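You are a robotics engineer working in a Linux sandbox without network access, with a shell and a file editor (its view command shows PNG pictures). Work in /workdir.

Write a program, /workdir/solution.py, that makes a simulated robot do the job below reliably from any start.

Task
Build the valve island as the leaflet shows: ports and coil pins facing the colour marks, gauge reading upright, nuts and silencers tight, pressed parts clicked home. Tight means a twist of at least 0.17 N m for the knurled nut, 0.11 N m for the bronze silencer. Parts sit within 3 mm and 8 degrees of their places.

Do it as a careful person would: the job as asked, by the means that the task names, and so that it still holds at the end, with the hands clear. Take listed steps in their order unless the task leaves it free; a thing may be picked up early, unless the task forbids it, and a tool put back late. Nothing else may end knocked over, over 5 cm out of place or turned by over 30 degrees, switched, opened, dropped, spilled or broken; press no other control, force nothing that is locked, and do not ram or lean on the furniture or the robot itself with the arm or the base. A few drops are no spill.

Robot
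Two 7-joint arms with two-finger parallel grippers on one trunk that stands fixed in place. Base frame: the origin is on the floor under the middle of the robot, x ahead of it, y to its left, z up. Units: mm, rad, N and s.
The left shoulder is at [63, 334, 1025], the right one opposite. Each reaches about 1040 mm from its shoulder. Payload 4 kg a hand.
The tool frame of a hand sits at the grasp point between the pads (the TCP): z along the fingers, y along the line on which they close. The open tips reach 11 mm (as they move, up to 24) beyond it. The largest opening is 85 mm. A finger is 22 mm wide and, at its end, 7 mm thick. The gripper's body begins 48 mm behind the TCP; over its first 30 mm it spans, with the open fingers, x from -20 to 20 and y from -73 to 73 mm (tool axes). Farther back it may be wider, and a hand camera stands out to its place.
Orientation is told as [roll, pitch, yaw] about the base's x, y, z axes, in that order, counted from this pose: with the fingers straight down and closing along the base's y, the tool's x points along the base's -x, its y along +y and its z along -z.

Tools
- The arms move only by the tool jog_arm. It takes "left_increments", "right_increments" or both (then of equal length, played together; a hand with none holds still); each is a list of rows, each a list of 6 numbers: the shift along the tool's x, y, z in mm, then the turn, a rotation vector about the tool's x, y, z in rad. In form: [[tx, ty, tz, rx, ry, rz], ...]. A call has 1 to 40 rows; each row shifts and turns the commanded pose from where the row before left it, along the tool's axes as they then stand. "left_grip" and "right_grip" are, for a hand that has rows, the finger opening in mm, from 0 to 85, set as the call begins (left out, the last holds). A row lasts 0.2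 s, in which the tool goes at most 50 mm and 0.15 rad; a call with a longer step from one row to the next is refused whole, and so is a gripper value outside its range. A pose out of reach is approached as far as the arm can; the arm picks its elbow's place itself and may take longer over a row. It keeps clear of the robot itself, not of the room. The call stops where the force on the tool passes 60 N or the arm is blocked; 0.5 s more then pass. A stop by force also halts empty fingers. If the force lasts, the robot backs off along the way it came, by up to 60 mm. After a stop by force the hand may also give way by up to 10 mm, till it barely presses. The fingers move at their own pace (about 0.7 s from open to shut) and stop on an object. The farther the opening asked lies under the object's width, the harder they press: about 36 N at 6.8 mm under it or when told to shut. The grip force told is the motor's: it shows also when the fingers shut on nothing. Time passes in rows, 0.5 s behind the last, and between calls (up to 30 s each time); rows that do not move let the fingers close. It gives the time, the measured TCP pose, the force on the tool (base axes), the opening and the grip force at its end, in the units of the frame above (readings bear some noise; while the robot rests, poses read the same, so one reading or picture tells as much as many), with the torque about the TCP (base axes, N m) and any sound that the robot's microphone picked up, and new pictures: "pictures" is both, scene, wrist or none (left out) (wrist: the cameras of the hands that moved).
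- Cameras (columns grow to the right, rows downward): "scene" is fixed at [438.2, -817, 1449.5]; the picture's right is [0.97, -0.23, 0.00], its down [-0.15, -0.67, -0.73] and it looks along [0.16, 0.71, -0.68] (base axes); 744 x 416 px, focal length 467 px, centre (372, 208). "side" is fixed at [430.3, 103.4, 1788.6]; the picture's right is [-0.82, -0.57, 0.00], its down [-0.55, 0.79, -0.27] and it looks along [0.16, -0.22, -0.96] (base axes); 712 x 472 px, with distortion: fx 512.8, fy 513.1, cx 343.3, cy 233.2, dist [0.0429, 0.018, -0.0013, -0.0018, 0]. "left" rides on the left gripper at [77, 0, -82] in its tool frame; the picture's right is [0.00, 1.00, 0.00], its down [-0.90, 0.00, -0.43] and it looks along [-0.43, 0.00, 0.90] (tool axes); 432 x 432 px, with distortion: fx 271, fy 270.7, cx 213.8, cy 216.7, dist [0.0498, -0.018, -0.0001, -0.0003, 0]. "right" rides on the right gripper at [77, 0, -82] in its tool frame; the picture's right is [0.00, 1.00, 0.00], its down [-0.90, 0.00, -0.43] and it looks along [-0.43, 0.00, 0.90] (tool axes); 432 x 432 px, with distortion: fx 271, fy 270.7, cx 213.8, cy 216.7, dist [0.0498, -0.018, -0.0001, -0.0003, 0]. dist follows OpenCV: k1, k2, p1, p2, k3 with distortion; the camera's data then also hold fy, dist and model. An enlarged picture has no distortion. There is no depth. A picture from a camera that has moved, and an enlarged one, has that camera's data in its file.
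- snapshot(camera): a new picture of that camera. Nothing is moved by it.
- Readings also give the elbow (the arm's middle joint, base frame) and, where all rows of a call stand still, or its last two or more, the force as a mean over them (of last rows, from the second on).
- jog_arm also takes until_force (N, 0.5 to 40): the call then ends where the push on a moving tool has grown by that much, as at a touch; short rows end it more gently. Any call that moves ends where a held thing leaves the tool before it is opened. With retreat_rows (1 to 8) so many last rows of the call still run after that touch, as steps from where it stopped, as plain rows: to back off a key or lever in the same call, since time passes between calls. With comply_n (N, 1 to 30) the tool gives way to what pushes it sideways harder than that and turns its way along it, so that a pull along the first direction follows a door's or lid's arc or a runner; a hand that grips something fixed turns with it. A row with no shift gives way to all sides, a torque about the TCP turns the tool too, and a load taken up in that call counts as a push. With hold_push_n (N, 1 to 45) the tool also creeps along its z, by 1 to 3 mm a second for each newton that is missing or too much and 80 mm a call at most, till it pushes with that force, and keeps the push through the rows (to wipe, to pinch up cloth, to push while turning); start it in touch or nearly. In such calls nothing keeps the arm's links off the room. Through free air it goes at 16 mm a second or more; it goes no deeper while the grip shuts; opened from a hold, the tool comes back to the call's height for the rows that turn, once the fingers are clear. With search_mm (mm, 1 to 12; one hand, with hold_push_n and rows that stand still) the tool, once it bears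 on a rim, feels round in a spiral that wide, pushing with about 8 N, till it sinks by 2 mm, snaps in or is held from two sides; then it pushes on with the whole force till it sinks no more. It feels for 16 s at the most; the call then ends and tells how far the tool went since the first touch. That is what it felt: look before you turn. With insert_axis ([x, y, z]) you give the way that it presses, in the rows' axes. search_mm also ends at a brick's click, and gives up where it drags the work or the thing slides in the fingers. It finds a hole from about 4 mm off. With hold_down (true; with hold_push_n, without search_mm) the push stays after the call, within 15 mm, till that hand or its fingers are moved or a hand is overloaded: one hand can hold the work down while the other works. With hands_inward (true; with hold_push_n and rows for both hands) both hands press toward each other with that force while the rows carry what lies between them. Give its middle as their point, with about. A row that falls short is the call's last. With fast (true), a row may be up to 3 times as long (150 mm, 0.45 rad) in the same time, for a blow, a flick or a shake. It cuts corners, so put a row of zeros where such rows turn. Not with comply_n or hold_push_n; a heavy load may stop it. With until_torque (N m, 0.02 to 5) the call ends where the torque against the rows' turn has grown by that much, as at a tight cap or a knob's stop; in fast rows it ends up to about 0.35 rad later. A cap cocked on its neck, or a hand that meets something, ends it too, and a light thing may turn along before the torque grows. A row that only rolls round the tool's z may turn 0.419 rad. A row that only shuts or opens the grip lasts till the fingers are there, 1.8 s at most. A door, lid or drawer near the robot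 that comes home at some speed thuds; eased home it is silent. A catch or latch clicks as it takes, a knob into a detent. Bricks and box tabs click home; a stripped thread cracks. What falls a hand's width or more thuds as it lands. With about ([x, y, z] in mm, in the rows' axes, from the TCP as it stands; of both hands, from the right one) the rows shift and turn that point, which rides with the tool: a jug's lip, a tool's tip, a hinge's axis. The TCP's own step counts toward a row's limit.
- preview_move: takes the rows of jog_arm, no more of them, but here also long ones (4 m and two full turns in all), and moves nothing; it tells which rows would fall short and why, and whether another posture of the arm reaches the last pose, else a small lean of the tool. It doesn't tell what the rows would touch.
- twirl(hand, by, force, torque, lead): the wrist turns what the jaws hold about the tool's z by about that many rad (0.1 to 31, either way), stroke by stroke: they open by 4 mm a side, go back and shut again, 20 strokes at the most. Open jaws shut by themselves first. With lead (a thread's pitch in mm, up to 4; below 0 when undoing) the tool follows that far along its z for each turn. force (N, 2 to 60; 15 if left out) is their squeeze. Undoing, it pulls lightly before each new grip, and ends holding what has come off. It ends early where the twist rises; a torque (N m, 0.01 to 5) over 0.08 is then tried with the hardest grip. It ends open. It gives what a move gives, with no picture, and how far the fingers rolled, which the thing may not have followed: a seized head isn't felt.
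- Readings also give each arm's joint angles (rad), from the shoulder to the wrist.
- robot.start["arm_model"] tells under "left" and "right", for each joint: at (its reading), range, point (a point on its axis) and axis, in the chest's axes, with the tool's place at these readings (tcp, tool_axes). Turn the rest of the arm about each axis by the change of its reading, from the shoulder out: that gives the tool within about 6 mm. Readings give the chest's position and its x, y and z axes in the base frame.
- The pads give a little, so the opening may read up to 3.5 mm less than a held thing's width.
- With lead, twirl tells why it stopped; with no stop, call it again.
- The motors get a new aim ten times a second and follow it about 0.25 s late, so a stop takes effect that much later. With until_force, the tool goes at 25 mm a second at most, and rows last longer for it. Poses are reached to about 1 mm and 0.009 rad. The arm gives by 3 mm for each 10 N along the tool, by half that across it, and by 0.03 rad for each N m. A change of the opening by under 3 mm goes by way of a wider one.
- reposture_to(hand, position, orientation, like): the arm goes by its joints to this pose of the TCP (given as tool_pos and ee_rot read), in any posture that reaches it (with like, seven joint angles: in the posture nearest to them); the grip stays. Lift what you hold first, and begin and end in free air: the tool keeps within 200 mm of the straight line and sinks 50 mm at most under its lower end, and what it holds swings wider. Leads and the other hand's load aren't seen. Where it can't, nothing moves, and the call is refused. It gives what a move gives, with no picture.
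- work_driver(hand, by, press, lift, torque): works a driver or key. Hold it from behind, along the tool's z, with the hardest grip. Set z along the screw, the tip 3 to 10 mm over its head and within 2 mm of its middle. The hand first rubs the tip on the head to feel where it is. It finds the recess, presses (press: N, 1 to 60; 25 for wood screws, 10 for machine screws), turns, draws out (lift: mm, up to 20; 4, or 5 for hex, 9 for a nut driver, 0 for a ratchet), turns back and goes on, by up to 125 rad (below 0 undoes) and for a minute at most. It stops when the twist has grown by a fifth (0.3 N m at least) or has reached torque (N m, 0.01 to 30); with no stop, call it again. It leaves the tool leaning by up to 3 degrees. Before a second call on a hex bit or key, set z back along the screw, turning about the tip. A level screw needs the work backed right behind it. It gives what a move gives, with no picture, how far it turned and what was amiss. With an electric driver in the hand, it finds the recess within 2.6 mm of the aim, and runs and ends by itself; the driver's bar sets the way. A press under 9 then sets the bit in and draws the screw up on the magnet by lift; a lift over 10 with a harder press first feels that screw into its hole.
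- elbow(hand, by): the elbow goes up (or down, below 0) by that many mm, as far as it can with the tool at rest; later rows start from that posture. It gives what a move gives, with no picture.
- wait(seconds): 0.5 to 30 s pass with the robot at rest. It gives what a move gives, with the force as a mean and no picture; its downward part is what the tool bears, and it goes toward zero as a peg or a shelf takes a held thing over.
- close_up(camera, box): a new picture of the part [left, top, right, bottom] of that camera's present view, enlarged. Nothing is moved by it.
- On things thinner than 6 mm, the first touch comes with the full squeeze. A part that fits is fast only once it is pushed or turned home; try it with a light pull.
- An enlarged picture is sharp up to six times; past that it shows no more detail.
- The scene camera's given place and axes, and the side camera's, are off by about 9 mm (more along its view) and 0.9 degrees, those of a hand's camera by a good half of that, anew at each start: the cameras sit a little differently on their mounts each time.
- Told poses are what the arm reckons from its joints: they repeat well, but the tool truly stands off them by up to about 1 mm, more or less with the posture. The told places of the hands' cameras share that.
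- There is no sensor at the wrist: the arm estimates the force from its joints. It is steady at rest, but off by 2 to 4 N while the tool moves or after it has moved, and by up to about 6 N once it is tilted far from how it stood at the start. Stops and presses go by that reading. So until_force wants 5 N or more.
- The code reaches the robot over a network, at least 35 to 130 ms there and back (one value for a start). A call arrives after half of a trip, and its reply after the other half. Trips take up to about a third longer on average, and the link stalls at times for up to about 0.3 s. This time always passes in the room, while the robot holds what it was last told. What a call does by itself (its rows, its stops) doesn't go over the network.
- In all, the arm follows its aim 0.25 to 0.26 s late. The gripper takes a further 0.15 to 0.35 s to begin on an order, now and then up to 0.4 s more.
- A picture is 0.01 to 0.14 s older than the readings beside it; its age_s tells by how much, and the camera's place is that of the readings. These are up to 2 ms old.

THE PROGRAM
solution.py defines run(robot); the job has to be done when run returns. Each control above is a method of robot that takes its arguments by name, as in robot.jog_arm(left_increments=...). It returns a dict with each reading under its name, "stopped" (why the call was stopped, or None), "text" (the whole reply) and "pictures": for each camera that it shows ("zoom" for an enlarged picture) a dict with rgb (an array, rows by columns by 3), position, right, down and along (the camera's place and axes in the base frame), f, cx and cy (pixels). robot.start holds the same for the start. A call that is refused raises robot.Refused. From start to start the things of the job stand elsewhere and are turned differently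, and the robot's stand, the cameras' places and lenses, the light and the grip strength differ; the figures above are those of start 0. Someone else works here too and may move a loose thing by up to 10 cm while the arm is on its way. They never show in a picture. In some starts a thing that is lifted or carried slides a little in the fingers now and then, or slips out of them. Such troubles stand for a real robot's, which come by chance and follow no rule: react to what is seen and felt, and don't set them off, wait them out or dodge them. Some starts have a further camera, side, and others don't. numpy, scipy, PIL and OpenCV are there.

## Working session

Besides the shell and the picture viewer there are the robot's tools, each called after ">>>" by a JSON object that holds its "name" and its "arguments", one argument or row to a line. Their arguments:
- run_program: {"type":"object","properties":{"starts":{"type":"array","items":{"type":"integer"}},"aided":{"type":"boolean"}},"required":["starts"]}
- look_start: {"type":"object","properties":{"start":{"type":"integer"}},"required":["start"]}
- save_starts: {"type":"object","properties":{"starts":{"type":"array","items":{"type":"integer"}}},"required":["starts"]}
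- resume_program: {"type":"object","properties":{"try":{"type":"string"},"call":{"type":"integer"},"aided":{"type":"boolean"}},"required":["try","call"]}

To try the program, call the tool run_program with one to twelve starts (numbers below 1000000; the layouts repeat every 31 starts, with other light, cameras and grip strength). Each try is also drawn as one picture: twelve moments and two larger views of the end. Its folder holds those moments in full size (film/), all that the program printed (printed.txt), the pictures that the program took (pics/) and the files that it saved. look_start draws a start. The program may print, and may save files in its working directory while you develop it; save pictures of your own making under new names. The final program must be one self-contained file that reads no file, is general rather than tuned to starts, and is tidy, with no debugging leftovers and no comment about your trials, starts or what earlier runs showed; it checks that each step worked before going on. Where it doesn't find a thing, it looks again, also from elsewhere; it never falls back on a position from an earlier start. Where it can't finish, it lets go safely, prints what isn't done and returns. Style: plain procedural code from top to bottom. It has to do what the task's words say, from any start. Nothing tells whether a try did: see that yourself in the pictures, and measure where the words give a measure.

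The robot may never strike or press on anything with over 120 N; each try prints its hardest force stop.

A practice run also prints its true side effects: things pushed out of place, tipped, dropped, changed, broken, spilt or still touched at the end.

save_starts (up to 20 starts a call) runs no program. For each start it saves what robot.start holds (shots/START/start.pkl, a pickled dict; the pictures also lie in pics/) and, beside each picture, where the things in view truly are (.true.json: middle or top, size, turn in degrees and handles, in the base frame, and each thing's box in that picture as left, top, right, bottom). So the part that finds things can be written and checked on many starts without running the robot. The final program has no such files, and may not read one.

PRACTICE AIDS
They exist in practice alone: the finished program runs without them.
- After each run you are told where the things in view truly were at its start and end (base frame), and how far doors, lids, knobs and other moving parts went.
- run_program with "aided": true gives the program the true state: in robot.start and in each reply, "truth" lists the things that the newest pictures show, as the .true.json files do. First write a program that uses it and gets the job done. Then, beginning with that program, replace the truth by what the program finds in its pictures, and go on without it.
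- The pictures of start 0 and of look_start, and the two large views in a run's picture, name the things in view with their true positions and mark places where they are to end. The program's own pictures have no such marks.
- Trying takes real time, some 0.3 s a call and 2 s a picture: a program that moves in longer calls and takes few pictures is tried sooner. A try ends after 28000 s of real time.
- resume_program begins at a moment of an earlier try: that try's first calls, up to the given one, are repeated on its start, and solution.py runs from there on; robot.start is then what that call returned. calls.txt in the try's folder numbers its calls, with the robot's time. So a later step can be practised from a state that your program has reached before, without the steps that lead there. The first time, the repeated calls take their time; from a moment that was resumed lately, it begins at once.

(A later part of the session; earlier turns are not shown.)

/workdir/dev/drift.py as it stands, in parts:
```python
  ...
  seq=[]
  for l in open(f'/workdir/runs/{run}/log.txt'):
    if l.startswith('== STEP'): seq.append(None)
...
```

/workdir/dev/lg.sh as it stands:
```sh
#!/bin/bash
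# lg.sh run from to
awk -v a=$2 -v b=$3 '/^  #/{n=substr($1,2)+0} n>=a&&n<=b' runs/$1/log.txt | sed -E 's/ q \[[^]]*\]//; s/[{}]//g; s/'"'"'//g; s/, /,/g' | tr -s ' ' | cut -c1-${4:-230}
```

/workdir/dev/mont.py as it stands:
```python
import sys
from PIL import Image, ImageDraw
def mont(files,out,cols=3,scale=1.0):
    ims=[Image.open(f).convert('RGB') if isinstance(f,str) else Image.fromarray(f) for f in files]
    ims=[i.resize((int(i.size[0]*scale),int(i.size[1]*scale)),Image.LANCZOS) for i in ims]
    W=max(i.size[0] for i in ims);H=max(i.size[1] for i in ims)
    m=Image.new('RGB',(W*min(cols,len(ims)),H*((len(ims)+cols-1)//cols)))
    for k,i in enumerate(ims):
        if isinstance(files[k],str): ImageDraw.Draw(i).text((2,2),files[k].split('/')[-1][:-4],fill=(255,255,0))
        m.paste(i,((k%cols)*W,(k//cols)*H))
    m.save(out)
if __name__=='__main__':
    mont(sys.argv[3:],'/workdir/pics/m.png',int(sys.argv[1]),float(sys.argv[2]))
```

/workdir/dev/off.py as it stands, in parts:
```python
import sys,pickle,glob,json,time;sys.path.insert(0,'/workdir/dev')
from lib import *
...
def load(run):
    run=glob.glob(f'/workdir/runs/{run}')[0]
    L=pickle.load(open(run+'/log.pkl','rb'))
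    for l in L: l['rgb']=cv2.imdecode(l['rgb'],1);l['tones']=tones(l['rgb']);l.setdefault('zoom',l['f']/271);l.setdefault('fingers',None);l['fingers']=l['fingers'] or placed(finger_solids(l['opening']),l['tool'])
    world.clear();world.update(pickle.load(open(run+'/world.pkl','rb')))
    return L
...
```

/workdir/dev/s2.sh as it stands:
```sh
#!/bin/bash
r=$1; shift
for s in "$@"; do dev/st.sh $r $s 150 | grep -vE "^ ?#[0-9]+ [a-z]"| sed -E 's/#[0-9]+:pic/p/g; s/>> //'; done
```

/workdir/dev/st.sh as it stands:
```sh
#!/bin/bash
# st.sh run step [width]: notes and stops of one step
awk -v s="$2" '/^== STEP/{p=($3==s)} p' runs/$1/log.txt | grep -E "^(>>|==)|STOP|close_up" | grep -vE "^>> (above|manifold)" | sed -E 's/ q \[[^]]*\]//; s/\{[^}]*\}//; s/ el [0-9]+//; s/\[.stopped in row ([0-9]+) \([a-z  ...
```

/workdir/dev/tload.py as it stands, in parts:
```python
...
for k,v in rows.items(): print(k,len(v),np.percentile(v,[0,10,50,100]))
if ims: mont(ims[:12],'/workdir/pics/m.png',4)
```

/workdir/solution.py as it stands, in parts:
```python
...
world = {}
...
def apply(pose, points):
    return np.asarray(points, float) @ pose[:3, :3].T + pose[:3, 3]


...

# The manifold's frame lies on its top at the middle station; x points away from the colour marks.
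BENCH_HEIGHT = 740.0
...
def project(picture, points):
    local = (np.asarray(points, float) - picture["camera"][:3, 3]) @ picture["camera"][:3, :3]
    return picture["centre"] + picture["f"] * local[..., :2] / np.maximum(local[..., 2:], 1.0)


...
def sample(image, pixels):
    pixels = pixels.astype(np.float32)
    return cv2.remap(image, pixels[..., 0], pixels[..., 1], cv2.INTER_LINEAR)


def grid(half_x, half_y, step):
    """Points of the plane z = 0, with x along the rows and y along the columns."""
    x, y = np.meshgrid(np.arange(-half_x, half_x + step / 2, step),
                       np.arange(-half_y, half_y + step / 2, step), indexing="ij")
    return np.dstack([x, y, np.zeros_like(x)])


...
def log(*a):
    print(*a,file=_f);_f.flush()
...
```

>>> {"name": "run_program", "arguments": {
  "starts": [16,17,18,19,20,21,22,23,24,25]
}}

```text
start 16: the program ran to its end; ended at 1007 s after 595 calls; force stops 0; side effects: none; picture: runs/019_start16/film.png
truly, at the start (base frame, mm): solenoid coil middle [614.0, 298.0, 755.0], turned 147.0 degrees; solenoid coil middle [490.0, 248.0, 755.0], turned -54.0 degrees; solenoid coil middle [568.0, -86.0, 755.0], turned 135.0 degrees; solenoid coil middle [553.0, 215.0, 755.0], turned 176.0 degrees; red valve middle [685.0, 493.0, 775.0], turned 164.0 degrees; knurled nut middle [531.0, -287.0, 747.0], turned -154.0 degrees; yellow valve middle [624.0, 369.0, 775.0], turned -125.0 degrees; knurled nut middle [557.0, 2.0, 747.0], turned -62.0 degrees; green valve middle [489.0, 437.0, 775.0], turned -46.0 degrees; knurled nut middle [528.0, -407.0, 747.0], turned -4.0 degrees; blue valve middle [719.0, 297.0, 775.0], turned 132.0 degrees; knurled nut middle [670.0, -431.0, 747.0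], turned -163.0 degrees; blanking plate middle [480.0, -341.0, 748.0], turned -103.0 degrees; bronze silencer middle [622.0, -221.0, 750.0], turned 180.0 degrees; bronze silencer middle [505.0, -28.0, 762.0], turned -92.0 degrees; air coupling middle [501.0, -221.0, 766.0], turned 54.0 degrees
truly, at the end (base frame, mm): solenoid coil middle [669.0, 127.0, 819.0], turned -90.0 degrees; solenoid coil middle [669.0, 74.0, 819.0], turned -91.0 degrees; solenoid coil middle [669.0, 20.0, 819.0], turned -91.0 degrees; solenoid coil middle [669.0, 182.0, 819.0], turned -91.0 degrees; red valve middle [664.0, 182.0, 811.0], turned -90.0 degrees; knurled nut middle [676.0, 20.0, 842.0], turned -180.0 degrees; yellow valve middle [664.0, 128.0, 811.0], turned -90.0 degrees; knurled nut middle [676.0, 182.0, 842.0], turned -36.0 degrees; green valve middle [664.0, 74.0, 811.0], turned -90.0 degrees; knurled nut middle [676.0, 128.0, 842.0], turned 11.0 degrees; blue valve middle [664.0, 20.0, 811.0], turned -90.0 degrees; knurled nut middle [676.0, 74.0, 842.0], turned -150.0 degrees; blanking plate middle [668.0, -34.0, 784.0], turned -90.0 degrees; bronze silencer middle [642.0, -88.0, 790.0], turned -60.0 degrees; bronze silencer middle [694.0, -88.0, 790.0], turned -102.0 degrees; air coupling middle [638.0, -146.0, 790.0], turned 44.0 degrees
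The valve island is built.
t 1007 real 1554 cpu 164 ['14silencerx2']

start 17: the program ran to its end; ended at 1215 s after 688 calls; force stops 0; side effects: none; picture: runs/019_start17/film.png
truly, at the start (base frame, mm): solenoid coil middle [460.0, 29.0, 755.0], turned 131.0 degrees; solenoid coil middle [569.0, 451.0, 755.0], turned 131.0 degrees; solenoid coil middle [648.0, 195.0, 755.0], turned 136.0 degrees; solenoid coil middle [471.0, -66.0, 755.0], turned -2.0 degrees; red valve middle [741.0, 323.0, 775.0], turned -34.0 degrees; knurled nut middle [548.0, -166.0, 747.0], turned -2.0 degrees; yellow valve middle [506.0, 228.0, 775.0], turned 147.0 degrees; knurled nut middle [430.0, -203.0, 747.0], turned 90.0 degrees; green valve middle [420.0, 326.0, 775.0], turned -155.0 degrees; knurled nut middle [400.0, 32.0, 747.0], turned -127.0 degrees; blue valve middle [427.0, 193.0, 775.0], turned -13.0 degrees; knurled nut middle [794.0, -291.0, 747.0], turned -128.0 degrees; blanking plate middle [506.0, -272.0, 748.0], turned 179.0 degrees; bronze silencer middle [520.0, -462.0, 762.0], turned -53.0 degrees; bronze silencer middle [622.0, -244.0, 762.0], turned 71.0 degrees; air coupling middle [478.0, -355.0, 766.0], turned -41.0 degrees
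truly, at the end (base frame, mm): solenoid coil middle [619.0, 132.0, 819.0], turned -90.0 degrees; solenoid coil middle [619.0, 24.0, 819.0], turned -91.0 degrees; solenoid coil middle [619.0, 78.0, 819.0], turned -90.0 degrees; solenoid coil middle [620.0, -30.0, 819.0], turned -90.0 degrees; red valve middle [614.0, 132.0, 811.0], turned -90.0 degrees; knurled nut middle [626.0, 24.0, 842.0], turned 38.0 degrees; yellow valve middle [614.0, 78.0, 811.0], turned -90.0 degrees; knurled nut middle [626.0, 78.0, 842.0], turned 73.0 degrees; green valve middle [614.0, 24.0, 811.0], turned -90.0 degrees; knurled nut middle [626.0, 132.0, 842.0], turned -72.0 degrees; blue valve middle [614.0, -30.0, 811.0], turned -90.0 degrees; knurled nut middle [626.0, -30.0, 842.0], turned -97.0 degrees; blanking plate middle [618.0, -84.0, 784.0], turned 90.0 degrees; bronze silencer middle [592.0, -138.0, 790.0], turned 100.0 degrees; bronze silencer middle [644.0, -138.0, 790.0], turned 51.0 degrees; air coupling middle [589.0, -195.0, 790.0], turned -43.0 degrees
The valve island is built.
t 1215 real 1811 cpu 165 ['#186 stopped in row 7 (right hand): the held thing left', '6coilx2', '8coilx2', '#537 stopped in row 7 (right hand): the held thing left', '13silencerx3', '14silencerx2']

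start 18: the program ran to its end; ended at 1055 s after 585 calls; force stops 0; side effects: none; picture: runs/019_start18/film.png
truly, at the start (base frame, mm): solenoid coil middle [667.0, 383.0, 755.0], turned 76.0 degrees; solenoid coil middle [505.0, -89.0, 755.0], turned 56.0 degrees; solenoid coil middle [554.0, 131.0, 755.0], turned 1.0 degrees; solenoid coil middle [439.0, 124.0, 755.0], turned 51.0 degrees; red valve middle [447.0, 343.0, 775.0], turned 178.0 degrees; knurled nut middle [537.0, -20.0, 747.0], turned -26.0 degrees; yellow valve middle [526.0, 324.0, 775.0], turned -171.0 degrees; knurled nut middle [550.0, -349.0, 747.0], turned -113.0 degrees; green valve middle [698.0, 317.0, 775.0], turned 173.0 degrees; knurled nut middle [517.0, -275.0, 747.0], turned -44.0 degrees; blue valve middle [622.0, 245.0, 775.0], turned -155.0 degrees; knurled nut middle [510.0, 38.0, 747.0], turned 25.0 degrees; blanking plate middle [564.0, -160.0, 748.0], turned -20.0 degrees; bronze silencer middle [621.0, -275.0, 762.0], turned 163.0 degrees; bronze silencer middle [464.0, -217.0, 762.0], turned 149.0 degrees; air coupling middle [767.0, -280.0, 766.0], turned 94.0 degrees
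truly, at the end (base frame, mm): solenoid coil middle [669.0, -30.0, 819.0], turned -90.0 degrees; solenoid coil middle [670.0, 24.0, 819.0], turned -91.0 degrees; solenoid coil middle [669.0, 132.0, 819.0], turned -90.0 degrees; solenoid coil middle [669.0, 79.0, 819.0], turned -90.0 degrees; red valve middle [664.0, 132.0, 811.0], turned -90.0 degrees; knurled nut middle [676.0, 132.0, 842.0], turned -5.0 degrees; yellow valve middle [664.0, 78.0, 811.0], turned -90.0 degrees; knurled nut middle [676.0, 24.0, 842.0], turned -130.0 degrees; green valve middle [664.0, 24.0, 811.0], turned -90.0 degrees; knurled nut middle [676.0, -30.0, 842.0], turned -67.0 degrees; blue valve middle [664.0, -30.0, 811.0], turned -90.0 degrees; knurled nut middle [676.0, 78.0, 842.0], turned 54.0 degrees; blanking plate middle [668.0, -84.0, 784.0], turned -91.0 degrees; bronze silencer middle [642.0, -138.0, 790.0], turned 153.0 degrees; bronze silencer middle [694.0, -138.0, 790.0], turned 149.0 degrees; air coupling middle [639.0, -195.0, 791.0], turned 126.0 degrees
The valve island is built.
t 1055 real 1606 cpu 172 ['#80 stopped in row 8 (left hand): the held thing left ', '1yellow valvex3']

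start 19: the program ran to its end; ended at 1195 s after 697 calls; force stops 0; side effects: none; picture: runs/019_start19/film.png
truly, at the start (base frame, mm): solenoid coil middle [720.0, 236.0, 755.0], turned -176.0 degrees; solenoid coil middle [540.0, -88.0, 755.0], turned 123.0 degrees; solenoid coil middle [658.0, 173.0, 755.0], turned -9.0 degrees; solenoid coil middle [494.0, 170.0, 755.0], turned -91.0 degrees; red valve middle [582.0, 212.0, 775.0], turned -141.0 degrees; knurled nut middle [463.0, -328.0, 747.0], turned -7.0 degrees; yellow valve middle [768.0, 313.0, 775.0], turned 72.0 degrees; knurled nut middle [467.0, -108.0, 747.0], turned -141.0 degrees; green valve middle [663.0, 368.0, 775.0], turned -14.0 degrees; knurled nut middle [581.0, -294.0, 747.0], turned -139.0 degrees; blue valve middle [584.0, 118.0, 775.0], turned 40.0 degrees; knurled nut middle [675.0, -505.0, 747.0], turned -29.0 degrees; blanking plate middle [587.0, -535.0, 748.0], turned -16.0 degrees; bronze silencer middle [485.0, -431.0, 762.0], turned -66.0 degrees; bronze silencer middle [568.0, -369.0, 750.0], turned -92.0 degrees; air coupling middle [527.0, -229.0, 766.0], turned 32.0 degrees
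truly, at the end (base frame, mm): solenoid coil middle [669.0, 28.0, 819.0], turned -91.0 degrees; solenoid coil middle [669.0, -26.0, 819.0], turned -91.0 degrees; solenoid coil middle [669.0, -80.0, 819.0], turned -90.0 degrees; solenoid coil middle [670.0, 82.0, 819.0], turned -91.0 degrees; red valve middle [664.0, 82.0, 811.0], turned -90.0 degrees; knurled nut middle [676.0, -80.0, 842.0], turned -16.0 degrees; yellow valve middle [664.0, 28.0, 811.0], turned -90.0 degrees; knurled nut middle [676.0, 82.0, 842.0], turned -107.0 degrees; green valve middle [664.0, -26.0, 811.0], turned -90.0 degrees; knurled nut middle [676.0, 28.0, 842.0], turned -161.0 degrees; blue valve middle [664.0, -80.0, 811.0], turned -90.0 degrees; knurled nut middle [676.0, -26.0, 842.0], turned -9.0 degrees; blanking plate middle [668.0, -134.0, 784.0], turned -90.0 degrees; bronze silencer middle [694.0, -188.0, 790.0], turned -45.0 degrees; bronze silencer middle [642.0, -188.0, 790.0], turned -143.0 degrees; air coupling middle [639.0, -246.0, 790.0], turned 12.0 degrees
The valve island is built.
t 1195 real 1757 cpu 196 ['#77 stopped in row 7 (left hand): the held thing left ', '1yellow valvex2', '8coilx2', '#572 stopped in row 3 (right hand): the held thing left', '#587 stopped in row 2 (right hand): the held thing left', '14silencerx3', '15gaugex2']

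start 20: the program ran to its end; ended at 939 s after 545 calls; force stops 0; side effects: none; picture: runs/019_start20/film.png
truly, at the start (base frame, mm): solenoid coil middle [425.0, 72.0, 755.0], turned 125.0 degrees; solenoid coil middle [397.0, 215.0, 755.0], turned -107.0 degrees; solenoid coil middle [431.0, -187.0, 755.0], turned 177.0 degrees; solenoid coil middle [537.0, -177.0, 755.0], turned 115.0 degrees; red valve middle [437.0, 343.0, 775.0], turned -153.0 degrees; knurled nut middle [419.0, -118.0, 747.0], turned -84.0 degrees; yellow valve middle [651.0, 390.0, 775.0], turned -113.0 degrees; knurled nut middle [480.0, -275.0, 747.0], turned 94.0 degrees; green valve middle [516.0, 7.0, 775.0], turned 172.0 degrees; knurled nut middle [462.0, -377.0, 747.0], turned 109.0 degrees; blue valve middle [514.0, 180.0, 775.0], turned 22.0 degrees; knurled nut middle [525.0, -398.0, 747.0], turned -16.0 degrees; blanking plate middle [509.0, -91.0, 748.0], turned 148.0 degrees; bronze silencer middle [426.0, -72.0, 762.0], turned -70.0 degrees; bronze silencer middle [414.0, -390.0, 762.0], turned -48.0 degrees; air coupling middle [427.0, -314.0, 766.0], turned -75.0 degrees
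truly, at the end (base frame, mm): solenoid coil middle [620.0, 132.0, 819.0], turned -90.0 degrees; solenoid coil middle [620.0, 78.0, 819.0], turned -90.0 degrees; solenoid coil middle [619.0, 24.0, 819.0], turned -90.0 degrees; solenoid coil middle [619.0, -30.0, 819.0], turned -91.0 degrees; red valve middle [614.0, 132.0, 811.0], turned -90.0 degrees; knurled nut middle [626.0, 132.0, 842.0], turned -44.0 degrees; yellow valve middle [614.0, 78.0, 811.0], turned -90.0 degrees; knurled nut middle [626.0, 78.0, 842.0], turned 83.0 degrees; green valve middle [614.0, 24.0, 811.0], turned -90.0 degrees; knurled nut middle [626.0, -30.0, 842.0], turned 138.0 degrees; blue valve middle [614.0, -30.0, 811.0], turned -90.0 degrees; knurled nut middle [626.0, 24.0, 842.0], turned -6.0 degrees; blanking plate middle [618.0, -84.0, 784.0], turned 90.0 degrees; bronze silencer middle [592.0, -138.0, 790.0], turned -70.0 degrees; bronze silencer middle [644.0, -138.0, 790.0], turned -28.0 degrees; air coupling middle [589.0, -195.0, 790.0], turned -85.0 degrees
The valve island is built.
t 939 real 1433 cpu 149 []

start 21: the program ran to its end; ended at 1038 s after 614 calls; force stops 0; side effects: none; picture: runs/019_start21/film.png
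truly, at the start (base frame, mm): solenoid coil middle [575.0, 279.0, 755.0], turned -124.0 degrees; solenoid coil middle [557.0, 156.0, 755.0], turned -69.0 degrees; solenoid coil middle [463.0, -71.0, 755.0], turned -5.0 degrees; solenoid coil middle [584.0, -15.0, 755.0], turned 138.0 degrees; red valve middle [449.0, 44.0, 775.0], turned 151.0 degrees; knurled nut middle [566.0, 210.0, 747.0], turned 22.0 degrees; yellow valve middle [742.0, 451.0, 775.0], turned -14.0 degrees; knurled nut middle [477.0, -288.0, 747.0], turned -56.0 degrees; green valve middle [558.0, 496.0, 775.0], turned 37.0 degrees; knurled nut middle [783.0, -233.0, 747.0], turned 136.0 degrees; blue valve middle [458.0, 304.0, 775.0], turned -20.0 degrees; knurled nut middle [505.0, -220.0, 747.0], turned 57.0 degrees; blanking plate middle [635.0, -417.0, 748.0], turned 153.0 degrees; bronze silencer middle [558.0, 68.0, 762.0], turned 28.0 degrees; bronze silencer middle [550.0, -131.0, 750.0], turned 176.0 degrees; air coupling middle [861.0, -360.0, 766.0], turned 102.0 degrees
truly, at the end (base frame, mm): solenoid coil middle [669.0, 182.0, 819.0], turned -90.0 degrees; solenoid coil middle [669.0, 74.0, 819.0], turned -90.0 degrees; solenoid coil middle [670.0, 21.0, 819.0], turned -90.0 degrees; solenoid coil middle [669.0, 128.0, 819.0], turned -90.0 degrees; red valve middle [664.0, 182.0, 811.0], turned -90.0 degrees; knurled nut middle [676.0, 182.0, 842.0], turned 35.0 degrees; yellow valve middle [664.0, 128.0, 811.0], turned -90.0 degrees; knurled nut middle [676.0, 20.0, 842.0], turned -88.0 degrees; green valve middle [664.0, 74.0, 811.0], turned -90.0 degrees; knurled nut middle [676.0, 74.0, 842.0], turned 160.0 degrees; blue valve middle [664.0, 20.0, 811.0], turned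 -90.0 degrees; knurled nut middle [676.0, 128.0, 842.0], turned 102.0 degrees; blanking plate middle [668.0, -34.0, 784.0], turned 90.0 degrees; bronze silencer middle [694.0, -88.0, 790.0], turned 18.0 degrees; bronze silencer middle [642.0, -88.0, 790.0], turned -51.0 degrees; air coupling middle [638.0, -146.0, 790.0], turned 152.0 degrees
The valve island is built.
t 1038 real 1638 cpu 156 ['4platex2', '#510 stopped in row 3 (right hand): the held thing left', '14silencerx2']

start 22: the program ran to its end; ended at 1020 s after 616 calls; force stops 0; side effects: none; picture: runs/019_start22/film.png
truly, at the start (base frame, mm): solenoid coil middle [535.0, -187.0, 755.0], turned 90.0 degrees; solenoid coil middle [622.0, 252.0, 755.0], turned 93.0 degrees; solenoid coil middle [498.0, 211.0, 755.0], turned -43.0 degrees; solenoid coil middle [467.0, -36.0, 755.0], turned -68.0 degrees; red valve middle [705.0, 306.0, 775.0], turned -66.0 degrees; knurled nut middle [735.0, -25.0, 747.0], turned -1.0 degrees; yellow valve middle [469.0, 111.0, 775.0], turned -151.0 degrees; knurled nut middle [784.0, -281.0, 747.0], turned 102.0 degrees; green valve middle [705.0, 200.0, 775.0], turned 152.0 degrees; knurled nut middle [550.0, -415.0, 747.0], turned 154.0 degrees; blue valve middle [575.0, 10.0, 775.0], turned -96.0 degrees; knurled nut middle [591.0, -202.0, 747.0], turned -170.0 degrees; blanking plate middle [468.0, -102.0, 748.0], turned -44.0 degrees; bronze silencer middle [473.0, -387.0, 762.0], turned 125.0 degrees; bronze silencer middle [702.0, -323.0, 762.0], turned -19.0 degrees; air coupling middle [561.0, -52.0, 766.0], turned 70.0 degrees
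truly, at the end (base frame, mm): solenoid coil middle [669.0, -80.0, 819.0], turned -90.0 degrees; solenoid coil middle [669.0, -26.0, 819.0], turned -90.0 degrees; solenoid coil middle [670.0, 28.0, 819.0], turned -90.0 degrees; solenoid coil middle [670.0, 82.0, 819.0], turned -91.0 degrees; red valve middle [664.0, 82.0, 811.0], turned -90.0 degrees; knurled nut middle [676.0, 82.0, 842.0], turned 40.0 degrees; yellow valve middle [664.0, 28.0, 811.0], turned -90.0 degrees; knurled nut middle [676.0, -80.0, 842.0], turned 124.0 degrees; green valve middle [664.0, -26.0, 811.0], turned -90.0 degrees; knurled nut middle [676.0, 28.0, 842.0], turned 140.0 degrees; blue valve middle [664.0, -80.0, 811.0], turned -90.0 degrees; knurled nut middle [676.0, -26.0, 842.0], turned -145.0 degrees; blanking plate middle [668.0, -134.0, 784.0], turned -90.0 degrees; bronze silencer middle [694.0, -188.0, 790.0], turned 144.0 degrees; bronze silencer middle [642.0, -188.0, 790.0], turned -18.0 degrees; air coupling middle [638.0, -246.0, 790.0], turned 50.0 degrees
The valve island is built.
t 1020 real 1559 cpu 149 ['#210 stopped in row 7 (right hand): the held thing left', '7coilx2', '8coilx2']

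start 23: the program ran to its end; ended at 1022 s after 560 calls; force stops 0; side effects: none; picture: runs/019_start23/film.png
truly, at the start (base frame, mm): solenoid coil middle [584.0, 65.0, 755.0], turned 78.0 degrees; solenoid coil middle [581.0, 167.0, 755.0], turned 137.0 degrees; solenoid coil middle [741.0, -4.0, 755.0], turned 90.0 degrees; solenoid coil middle [467.0, -384.0, 755.0], turned -34.0 degrees; red valve middle [498.0, 175.0, 775.0], turned 86.0 degrees; knurled nut middle [560.0, -341.0, 747.0], turned -31.0 degrees; yellow valve middle [687.0, 269.0, 775.0], turned -67.0 degrees; knurled nut middle [537.0, -243.0, 747.0], turned -159.0 degrees; green valve middle [808.0, 192.0, 775.0], turned 117.0 degrees; knurled nut middle [577.0, -540.0, 747.0], turned 40.0 degrees; blue valve middle [595.0, 315.0, 775.0], turned 65.0 degrees; knurled nut middle [484.0, 32.0, 747.0], turned 45.0 degrees; blanking plate middle [538.0, -427.0, 748.0], turned 131.0 degrees; bronze silencer middle [714.0, -509.0, 762.0], turned -28.0 degrees; bronze silencer middle [449.0, -439.0, 762.0], turned 146.0 degrees; air coupling middle [500.0, -185.0, 766.0], turned -78.0 degrees
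truly, at the end (base frame, mm): solenoid coil middle [669.0, -80.0, 819.0], turned -90.0 degrees; solenoid coil middle [670.0, 82.0, 819.0], turned -90.0 degrees; solenoid coil middle [669.0, -26.0, 819.0], turned -91.0 degrees; solenoid coil middle [670.0, 29.0, 819.0], turned -90.0 degrees; red valve middle [664.0, 82.0, 811.0], turned -90.0 degrees; knurled nut middle [676.0, -80.0, 842.0], turned -31.0 degrees; yellow valve middle [664.0, 28.0, 811.0], turned -90.0 degrees; knurled nut middle [676.0, -26.0, 842.0], turned 175.0 degrees; green valve middle [664.0, -26.0, 811.0], turned -90.0 degrees; knurled nut middle [676.0, 28.0, 842.0], turned 47.0 degrees; blue valve middle [664.0, -80.0, 811.0], turned -90.0 degrees; knurled nut middle [676.0, 82.0, 842.0], turned 80.0 degrees; blanking plate middle [668.0, -134.0, 784.0], turned 90.0 degrees; bronze silencer middle [694.0, -188.0, 790.0], turned 22.0 degrees; bronze silencer middle [642.0, -188.0, 790.0], turned 175.0 degrees; air coupling middle [638.0, -246.0, 790.0], turned -109.0 degrees
The valve island is built.
t 1022 real 1525 cpu 172 ['2green valvex2']

start 24: the program ran to its end; ended at 975 s after 601 calls; force stops 0; side effects: none; picture: runs/019_start24/film.png
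truly, at the start (base frame, mm): solenoid coil middle [832.0, 233.0, 755.0], turned -95.0 degrees; solenoid coil middle [543.0, -77.0, 755.0], turned 1.0 degrees; solenoid coil middle [582.0, -188.0, 755.0], turned 127.0 degrees; solenoid coil middle [507.0, 196.0, 755.0], turned -151.0 degrees; red valve middle [560.0, 66.0, 775.0], turned -112.0 degrees; knurled nut middle [591.0, -368.0, 747.0], turned 33.0 degrees; yellow valve middle [717.0, 244.0, 775.0], turned 166.0 degrees; knurled nut middle [775.0, -286.0, 747.0], turned 80.0 degrees; green valve middle [616.0, 208.0, 775.0], turned 176.0 degrees; knurled nut middle [544.0, -17.0, 747.0], turned 9.0 degrees; blue valve middle [699.0, 336.0, 775.0], turned -30.0 degrees; knurled nut middle [895.0, -369.0, 747.0], turned -156.0 degrees; blanking plate middle [554.0, -291.0, 748.0], turned 19.0 degrees; bronze silencer middle [843.0, -482.0, 762.0], turned -86.0 degrees; bronze silencer middle [699.0, -514.0, 762.0], turned 177.0 degrees; air coupling middle [643.0, -113.0, 766.0], turned -129.0 degrees
truly, at the end (base frame, mm): solenoid coil middle [719.0, -26.0, 819.0], turned -90.0 degrees; solenoid coil middle [719.0, 29.0, 819.0], turned -91.0 degrees; solenoid coil middle [720.0, -80.0, 819.0], turned -90.0 degrees; solenoid coil middle [720.0, 82.0, 819.0], turned -91.0 degrees; red valve middle [714.0, 82.0, 811.0], turned -90.0 degrees; knurled nut middle [726.0, 28.0, 842.0], turned 20.0 degrees; yellow valve middle [714.0, 28.0, 811.0], turned -90.0 degrees; knurled nut middle [726.0, -80.0, 842.0], turned 129.0 degrees; green valve middle [714.0, -26.0, 811.0], turned -90.0 degrees; knurled nut middle [726.0, 82.0, 842.0], turned 55.0 degrees; blue valve middle [714.0, -80.0, 811.0], turned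 -90.0 degrees; knurled nut middle [726.0, -26.0, 842.0], turned -110.0 degrees; blanking plate middle [718.0, -134.0, 784.0], turned -90.0 degrees; bronze silencer middle [692.0, -188.0, 790.0], turned -5.0 degrees; bronze silencer middle [744.0, -188.0, 790.0], turned -143.0 degrees; air coupling middle [688.0, -246.0, 790.0], turned -99.0 degrees
The valve island is built.
t 976 real 1497 cpu 113 []

start 25: the program ran to its end; ended at 1127 s after 634 calls; force stops 0; side effects: none; picture: runs/019_start25/film.png
truly, at the start (base frame, mm): solenoid coil middle [445.0, 89.0, 755.0], turned -116.0 degrees; solenoid coil middle [459.0, -122.0, 755.0], turned -51.0 degrees; solenoid coil middle [608.0, 315.0, 755.0], turned -34.0 degrees; solenoid coil middle [522.0, 3.0, 755.0], turned 96.0 degrees; red valve middle [426.0, 263.0, 775.0], turned 50.0 degrees; knurled nut middle [419.0, -367.0, 747.0], turned 62.0 degrees; yellow valve middle [577.0, 230.0, 775.0], turned 95.0 degrees; knurled nut middle [520.0, -163.0, 747.0], turned 6.0 degrees; green valve middle [733.0, 204.0, 775.0], turned -103.0 degrees; knurled nut middle [766.0, -410.0, 747.0], turned 145.0 degrees; blue valve middle [794.0, 294.0, 775.0], turned 164.0 degrees; knurled nut middle [391.0, -250.0, 747.0], turned -66.0 degrees; blanking plate middle [538.0, -284.0, 748.0], turned -16.0 degrees; bronze silencer middle [503.0, -207.0, 762.0], turned 84.0 degrees; bronze silencer middle [724.0, -355.0, 762.0], turned 155.0 degrees; air coupling middle [744.0, -307.0, 766.0], turned 58.0 degrees
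truly, at the end (base frame, mm): solenoid coil middle [619.0, 132.0, 819.0], turned -90.0 degrees; solenoid coil middle [620.0, 78.0, 819.0], turned -90.0 degrees; solenoid coil middle [620.0, -30.0, 819.0], turned -91.0 degrees; solenoid coil middle [619.0, 24.0, 819.0], turned -90.0 degrees; red valve middle [614.0, 132.0, 811.0], turned -90.0 degrees; knurled nut middle [626.0, 78.0, 842.0], turned 62.0 degrees; yellow valve middle [614.0, 78.0, 811.0], turned -90.0 degrees; knurled nut middle [626.0, 132.0, 842.0], turned 34.0 degrees; green valve middle [614.0, 24.0, 811.0], turned -90.0 degrees; knurled nut middle [626.0, -30.0, 842.0], turned -156.0 degrees; blue valve middle [614.0, -30.0, 811.0], turned -90.0 degrees; knurled nut middle [626.0, 24.0, 842.0], turned -86.0 degrees; blanking plate middle [618.0, -84.0, 784.0], turned 90.0 degrees; bronze silencer middle [644.0, -138.0, 790.0], turned 104.0 degrees; bronze silencer middle [592.0, -138.0, 790.0], turned -136.0 degrees; air coupling middle [588.0, -196.0, 791.0], turned 78.0 degrees
The valve island is built.
t 1127 real 1690 cpu 194 ['#131 stopped in row 8 (left hand): the held thing left ', '3blue valvex4', '#242 stopped in row 8 (left hand): the held thing left ', '7coilx2', '8coilx2']
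```

```bash
cd /workdir && cp -r src src_019 && cp solution.py good_019_dev.py && cat > dev/vend.py <<'E'
"""vend.py runs: top view of gauge/coupling end from the last inspect picture, robot at the bottom; prints twists and gauge error"""
import sys,re; sys.path.insert(0,'/workdir/dev')
from off import *
ims=[]
for run in sys.argv[1:]:
    L=load(run); T=open(f'/workdir/runs/{run}/log.txt').read()
    steps=re.split(r'== STEP ',T)[1:]
    tw=[max([float(x) for x in re.findall(r'>> twist (\S+)',s)],default=0) for s in steps if s.split()[1] in('nut','silencer')]
    sn=''.join('s' if 'heard: snap' in s or ', snap' in s else '-' for s in steps if s.split()[1] not in('nut','silencer','coil'))
    print(run,'twists',tw,'snaps',sn,'pops',T.count('pop'),'gauge',(re.findall(r'sits gauge \S+ (.*)',T) or ['-'])[-1])
    p=L[-1]; M=world['manifold']['right']
    g=grid(60,50,0.45)[::-1,::-1]+[0,-200,28]
    im=sample(p['rgb'],project(p,apply(M,g))); cv2.putText(im,run[4:],(3,14),0,.5,(255,0,0),1); ims.append(im)
while len(ims)%6: ims.append(ims[0]*0)
cv2.imwrite('/workdir/pics/m.png',np.vstack([np.hstack(ims[i:i+6]) for i in range(0,len(ims),6)])[...,::-1])
E
python3 dev/vend.py $(ls runs | grep ^019_)
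```

```text
019_start16 twists [0.43, 0.39, 0.36, 0.5, 0.61, 0.27] snaps sssssss pops 0 gauge [ 0.32 -0.11  1.42] [-0.77 -0.43  1.  ]
019_start17 twists [0.33, 0.21, 0.29, 0.29, 0.3, 0.56] snaps sssssss pops 0 gauge [-0.2   0.09  1.26] [-0.89 -0.32  1.  ]
019_start18 twists [0.43, 0.3, 0.33, 0.35, 0.49, 0.48] snaps sssssss pops 0 gauge [ 0.22 -0.19  1.11] [-0.75 -0.29 -1.  ]
019_start19 twists [0.28, 0.32, 0.19, 0.33, 0.39, 0.27] snaps sssssss pops 0 gauge [ 0.16 -0.56  1.32] [-0.9  -0.65  1.  ]
019_start20 twists [0.28, 0.42, 0.23, 0.3, 0.35, 0.54] snaps sssssss pops 0 gauge [0.04 0.14 1.07] [-0.67 -0.47  1.  ]
019_start21 twists [0.38, 0.49, 0.4, 0.5, 0.39, 0.5] snaps sssssss pops 0 gauge [0.07 0.24 1.28] [-0.77 -0.5  -2.  ]
019_start22 twists [0.41, 0.44, 0.39, 0.46, 0.52, 0.71] snaps sssssss pops 0 gauge [-0.07 -0.1   0.86] [-0.54 -0.21 -1.  ]
019_start23 twists [0.25, 0.64, 0.52, 0.31, 0.65, 0.45] snaps sssssss pops 0 gauge [ 0.41 -0.27  1.11] [-0.74 -0.44 -0.  ]
019_start24 twists [0.44, 0.47, 0.45, 0.41, 0.54, 0.54] snaps sssssss pops 0 gauge [ 0.19 -0.66  0.85] [-0.53 -0.37 -0.  ]
019_start25 twists [0.25, 0.45, 0.36, 0.46, 0.42, 0.32] snaps sssssss pops 0 gauge [ 0.17 -0.24  1.49] [-1.18 -0.75  1.  ]
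```

View /workdir/pics/m.png

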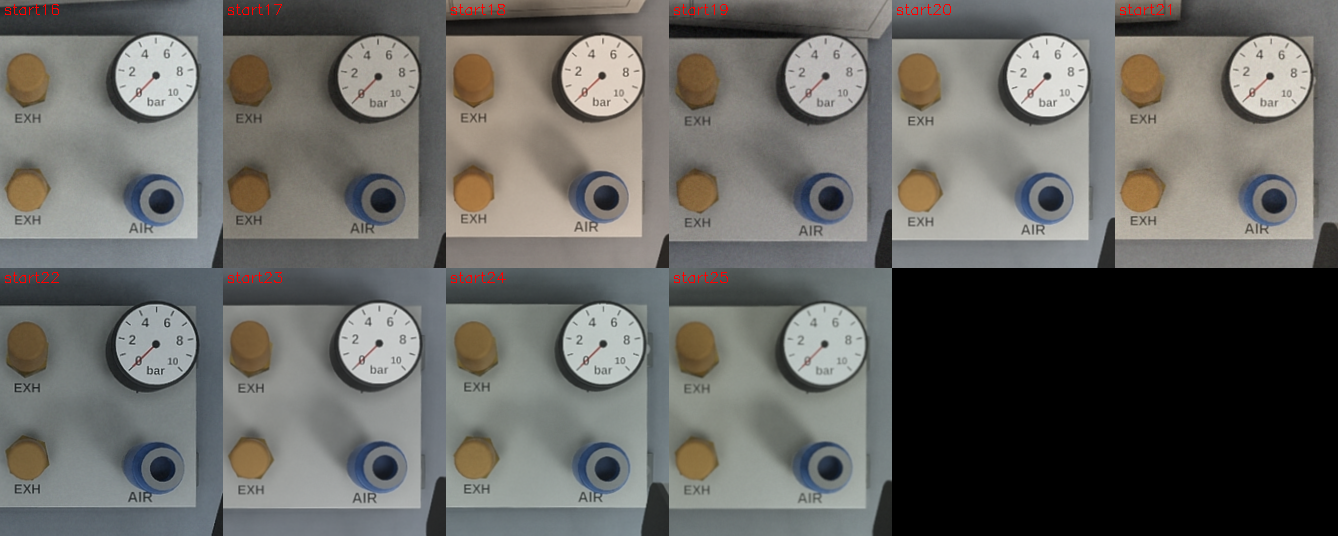

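View /workdir/runs/019_start25/film.png

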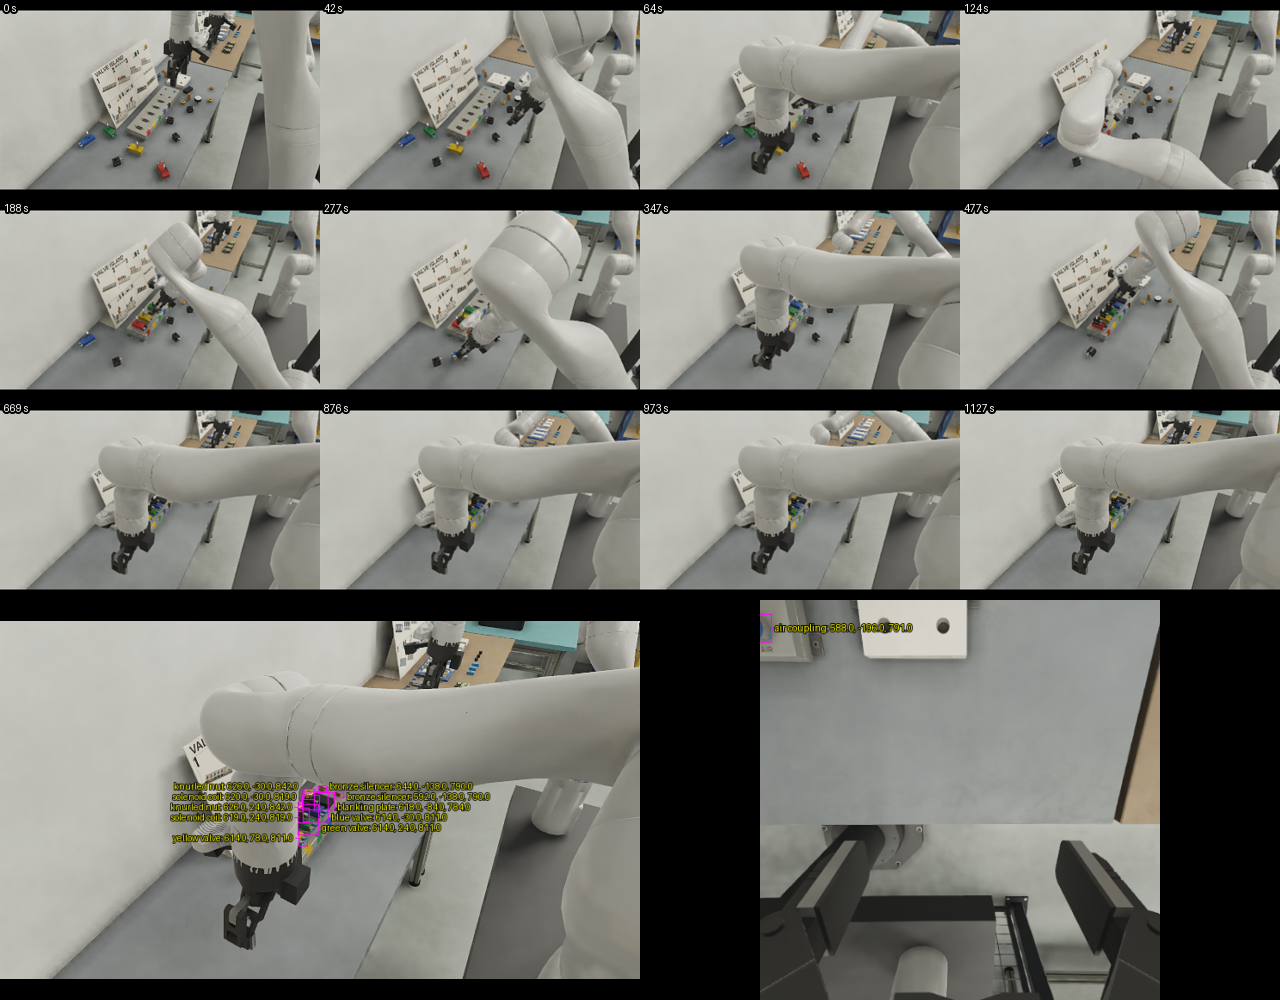

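```bash
cd /workdir && awk '/^== STEP/{p=($3==11)} p' runs/019_start19/log.txt | grep -E "tighten|twist|roll_down/set" | sed -E "s/.*roll_down.set.*/ROLL/; s/.*set_fingers.*grip': ([0-9]+).*\] (-?[0-9]+)\/.* M (\S+) w (\S+) (\S+).*/[g\1 M\3 w\4]/; s/.*tighten_once.move.*/\nSTROKE/; s/.*tighten_once.*\] (-?[0-9]+)\/.* M (\S+) w (\S+) (\S+).*/\1:\2,\3/; s/>> twist /T=/" | tr '\n' ' ' | sed 's/STROKE/\n/g'; echo; grep -m1 -oE "w 2[0-9.]+ [0-9.]+" runs/019_start19/log.txt; dev/s2.sh 019_start19 14 | cut -c1-130; dev/s2.sh 019_start21 14 | head -4| cut -c1-130; dev/lg.sh 019_start19 570 572 170;  dev/lg.sh 019_start21 508 510 170
```

```text
ROLL  
 [g0 M-0.13 w23.9] 50:-0.03,23.9 44:-0.1,23.9 38:0.02,23.9 32:-0.08,23.9 26:0.11,23.9 20:0.0,23.9 14:0.28,23.9 8:0.34,24.4 2:0.28,24.7 [g33 M0.09 w32.8] T=0.19 [g0 M0.05 w24.7] -4:0.21,24.7 -10:0.14,24.7 -16:0.08,24.4 [g33 M0.09 w33.5]  
 [g0 M0.16 w23.9] 50:0.15,24.4 44:0.27,24.7 [g33 M0.12 w33.3] T=0.15 [g0 M0.17 w24.7] 38:0.16,24.7 32:0.0,24.7 25:0.1,23.9 20:-0.08,23.1 14:0.24,23.1 8:0.23,23.9 [g33 M0.05 w33.3] T=0.17 [g0 M0.02 w23.9] 2:0.07,24.4 -4:0.24,24.7 [g33 M0.06 w33.3] T=0.18 [g0 M0.04 w24.7] -10:0.13,24.7 -16:0.1,24.7 [g33 M-0.15 w32.8]  
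 [g0 M0.01 w23.7] 51:0.24,24.4 [g33 M0.08 w33.3] T=0.15 [g0 M0.08 w24.4] 45:0.23,24.7 38:0.13,24.7 32:0.18,24.7 26:-0.02,24.4 20:-0.01,23.9 14:0.08,23.1 9:0.13,23.7 2:0.06,24.4 [g33 M-0.12 w32.5] T=0.16 [g0 M-0.13 w24.4] -4:0.18,24.7 -10:0.01,24.7 -16:0.19,24.7 [g33 M0.02 w32.8] 
w 29.9 21.9
== STEP 14 silencer call 556 t 943.5 real 1442 parts 17
p99 p100 LEG silencer right c4.3 w20 o34/34 180/-40>100/50 [ 589.71 -369.13 750.6 ] tilt90 score0.50
p101 confirm silencer 0.76 1.0 [-1.37 0.08 0. ]
p102 in hand silencer 0.72 [ 0.7 -0.13 0.22] [-0.06 0.34 0.02]
touch [ 0.07 -0.82 7.9 -0. 0. -0. ]
search [-0.49 -0.02 7.04 0.02 0.01 -0.04]
p103 p104 p105 LEG silencer right c0.0 w20 o34/34 50/10>70/10 [ 641.75 -188.61 773.43] tilt0 score0.64
p106 confirm silencer 0.67 1.0 [-0.02 0.04 -0.24]
p107 p108 p109 LEG silencer right c0.0 w20 o34/34 50/10>70/10 [ 641.48 -188.46 773.55] tilt0 score0.63
p110 confirm silencer 0.7 1.0 [ 0.04 -0.06 -0.86]
p111 in hand silencer 0.81 [ 4.75 0.02 -9.69] [-0.07 -1.6 -0.01]
touch [ 0.41 0.77 6.07 0. -0. -0. ]
climb 20.0 21.3
twist 0.27
p112 sits silencer 0.7 [-0.12 0.15 -0.11] [ 0.38 -0.21 -0. ]
== STEP 14 silencer call 494 t 851.6 real 1410 parts 17
p96 p97 LEG silencer right c4.8 w20 o34/34 176/-40>110/50 [ 571.93 -132.73 750.6 ] tilt90 score0.50
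p98 confirm silencer 0.73 1.0 [-1.7 -0.07 0. ]
p99 in hand silencer 0.75 [ 1.16 -0.23 -0.08] [ 0.01 2.01 -0.02]
 #570 fit_load/lead_in right: 3,hold_push_n: 8,search_mm: 3,insert_axis: [-0.8,0.0,0.6] t 984.2 [644.5,-209.8,810.0] 98/52 F [1.2,3.7,8.5] M 0.2 w 17.9 21.9 el 1019 [the 
>> search [-0.49 -0.02 7.04 0.02 0.01 -0.04]
 #571 fit_load/lead_in/feel_way right: 4,until_force: 25 t 985.6 [644.5,-209.6,810.7] 97/50 F [6.9,5.0,-13.3] M 0.03 w 17.9 21.7 el 1028 
 #572 carry/travel/move right: 3 t 987.0 [647.9,-231.4,840.1] 100/51 F [-0.7,1.2,-0.7] M 0.15 w 0.0 16.6 el 1041 STOP [stopped in row 3 (right hand): the held thing left 
 #508 fit_load/lead_in right: 3,hold_push_n: 8,search_mm: 3,insert_axis: [-0.8,0.0,0.6] t 884.3 [649.1,-108.7,811.2] 108/52 F [-0.7,-1.4,-0.8] M -0.16 w 18.0 42.2 el 994 
>> search [ 0.06 -0.19 7.35 0.01 0. -0.04]
 #509 fit_load/lead_in/feel_way right: 4,until_force: 25 t 885.7 [648.8,-108.6,811.7] 107/51 F [2.5,1.1,-23.4] M -0.18 w 18.0 42.6 el 1000 
 #510 carry/travel/move right: 3 t 887.1 [658.4,-128.5,848.9] 110/53 F [-0.2,-0.6,-2.1] M 0.04 w 0.0 34.6 el 1016 STOP [stopped in row 3 (right hand): the held thing left
```

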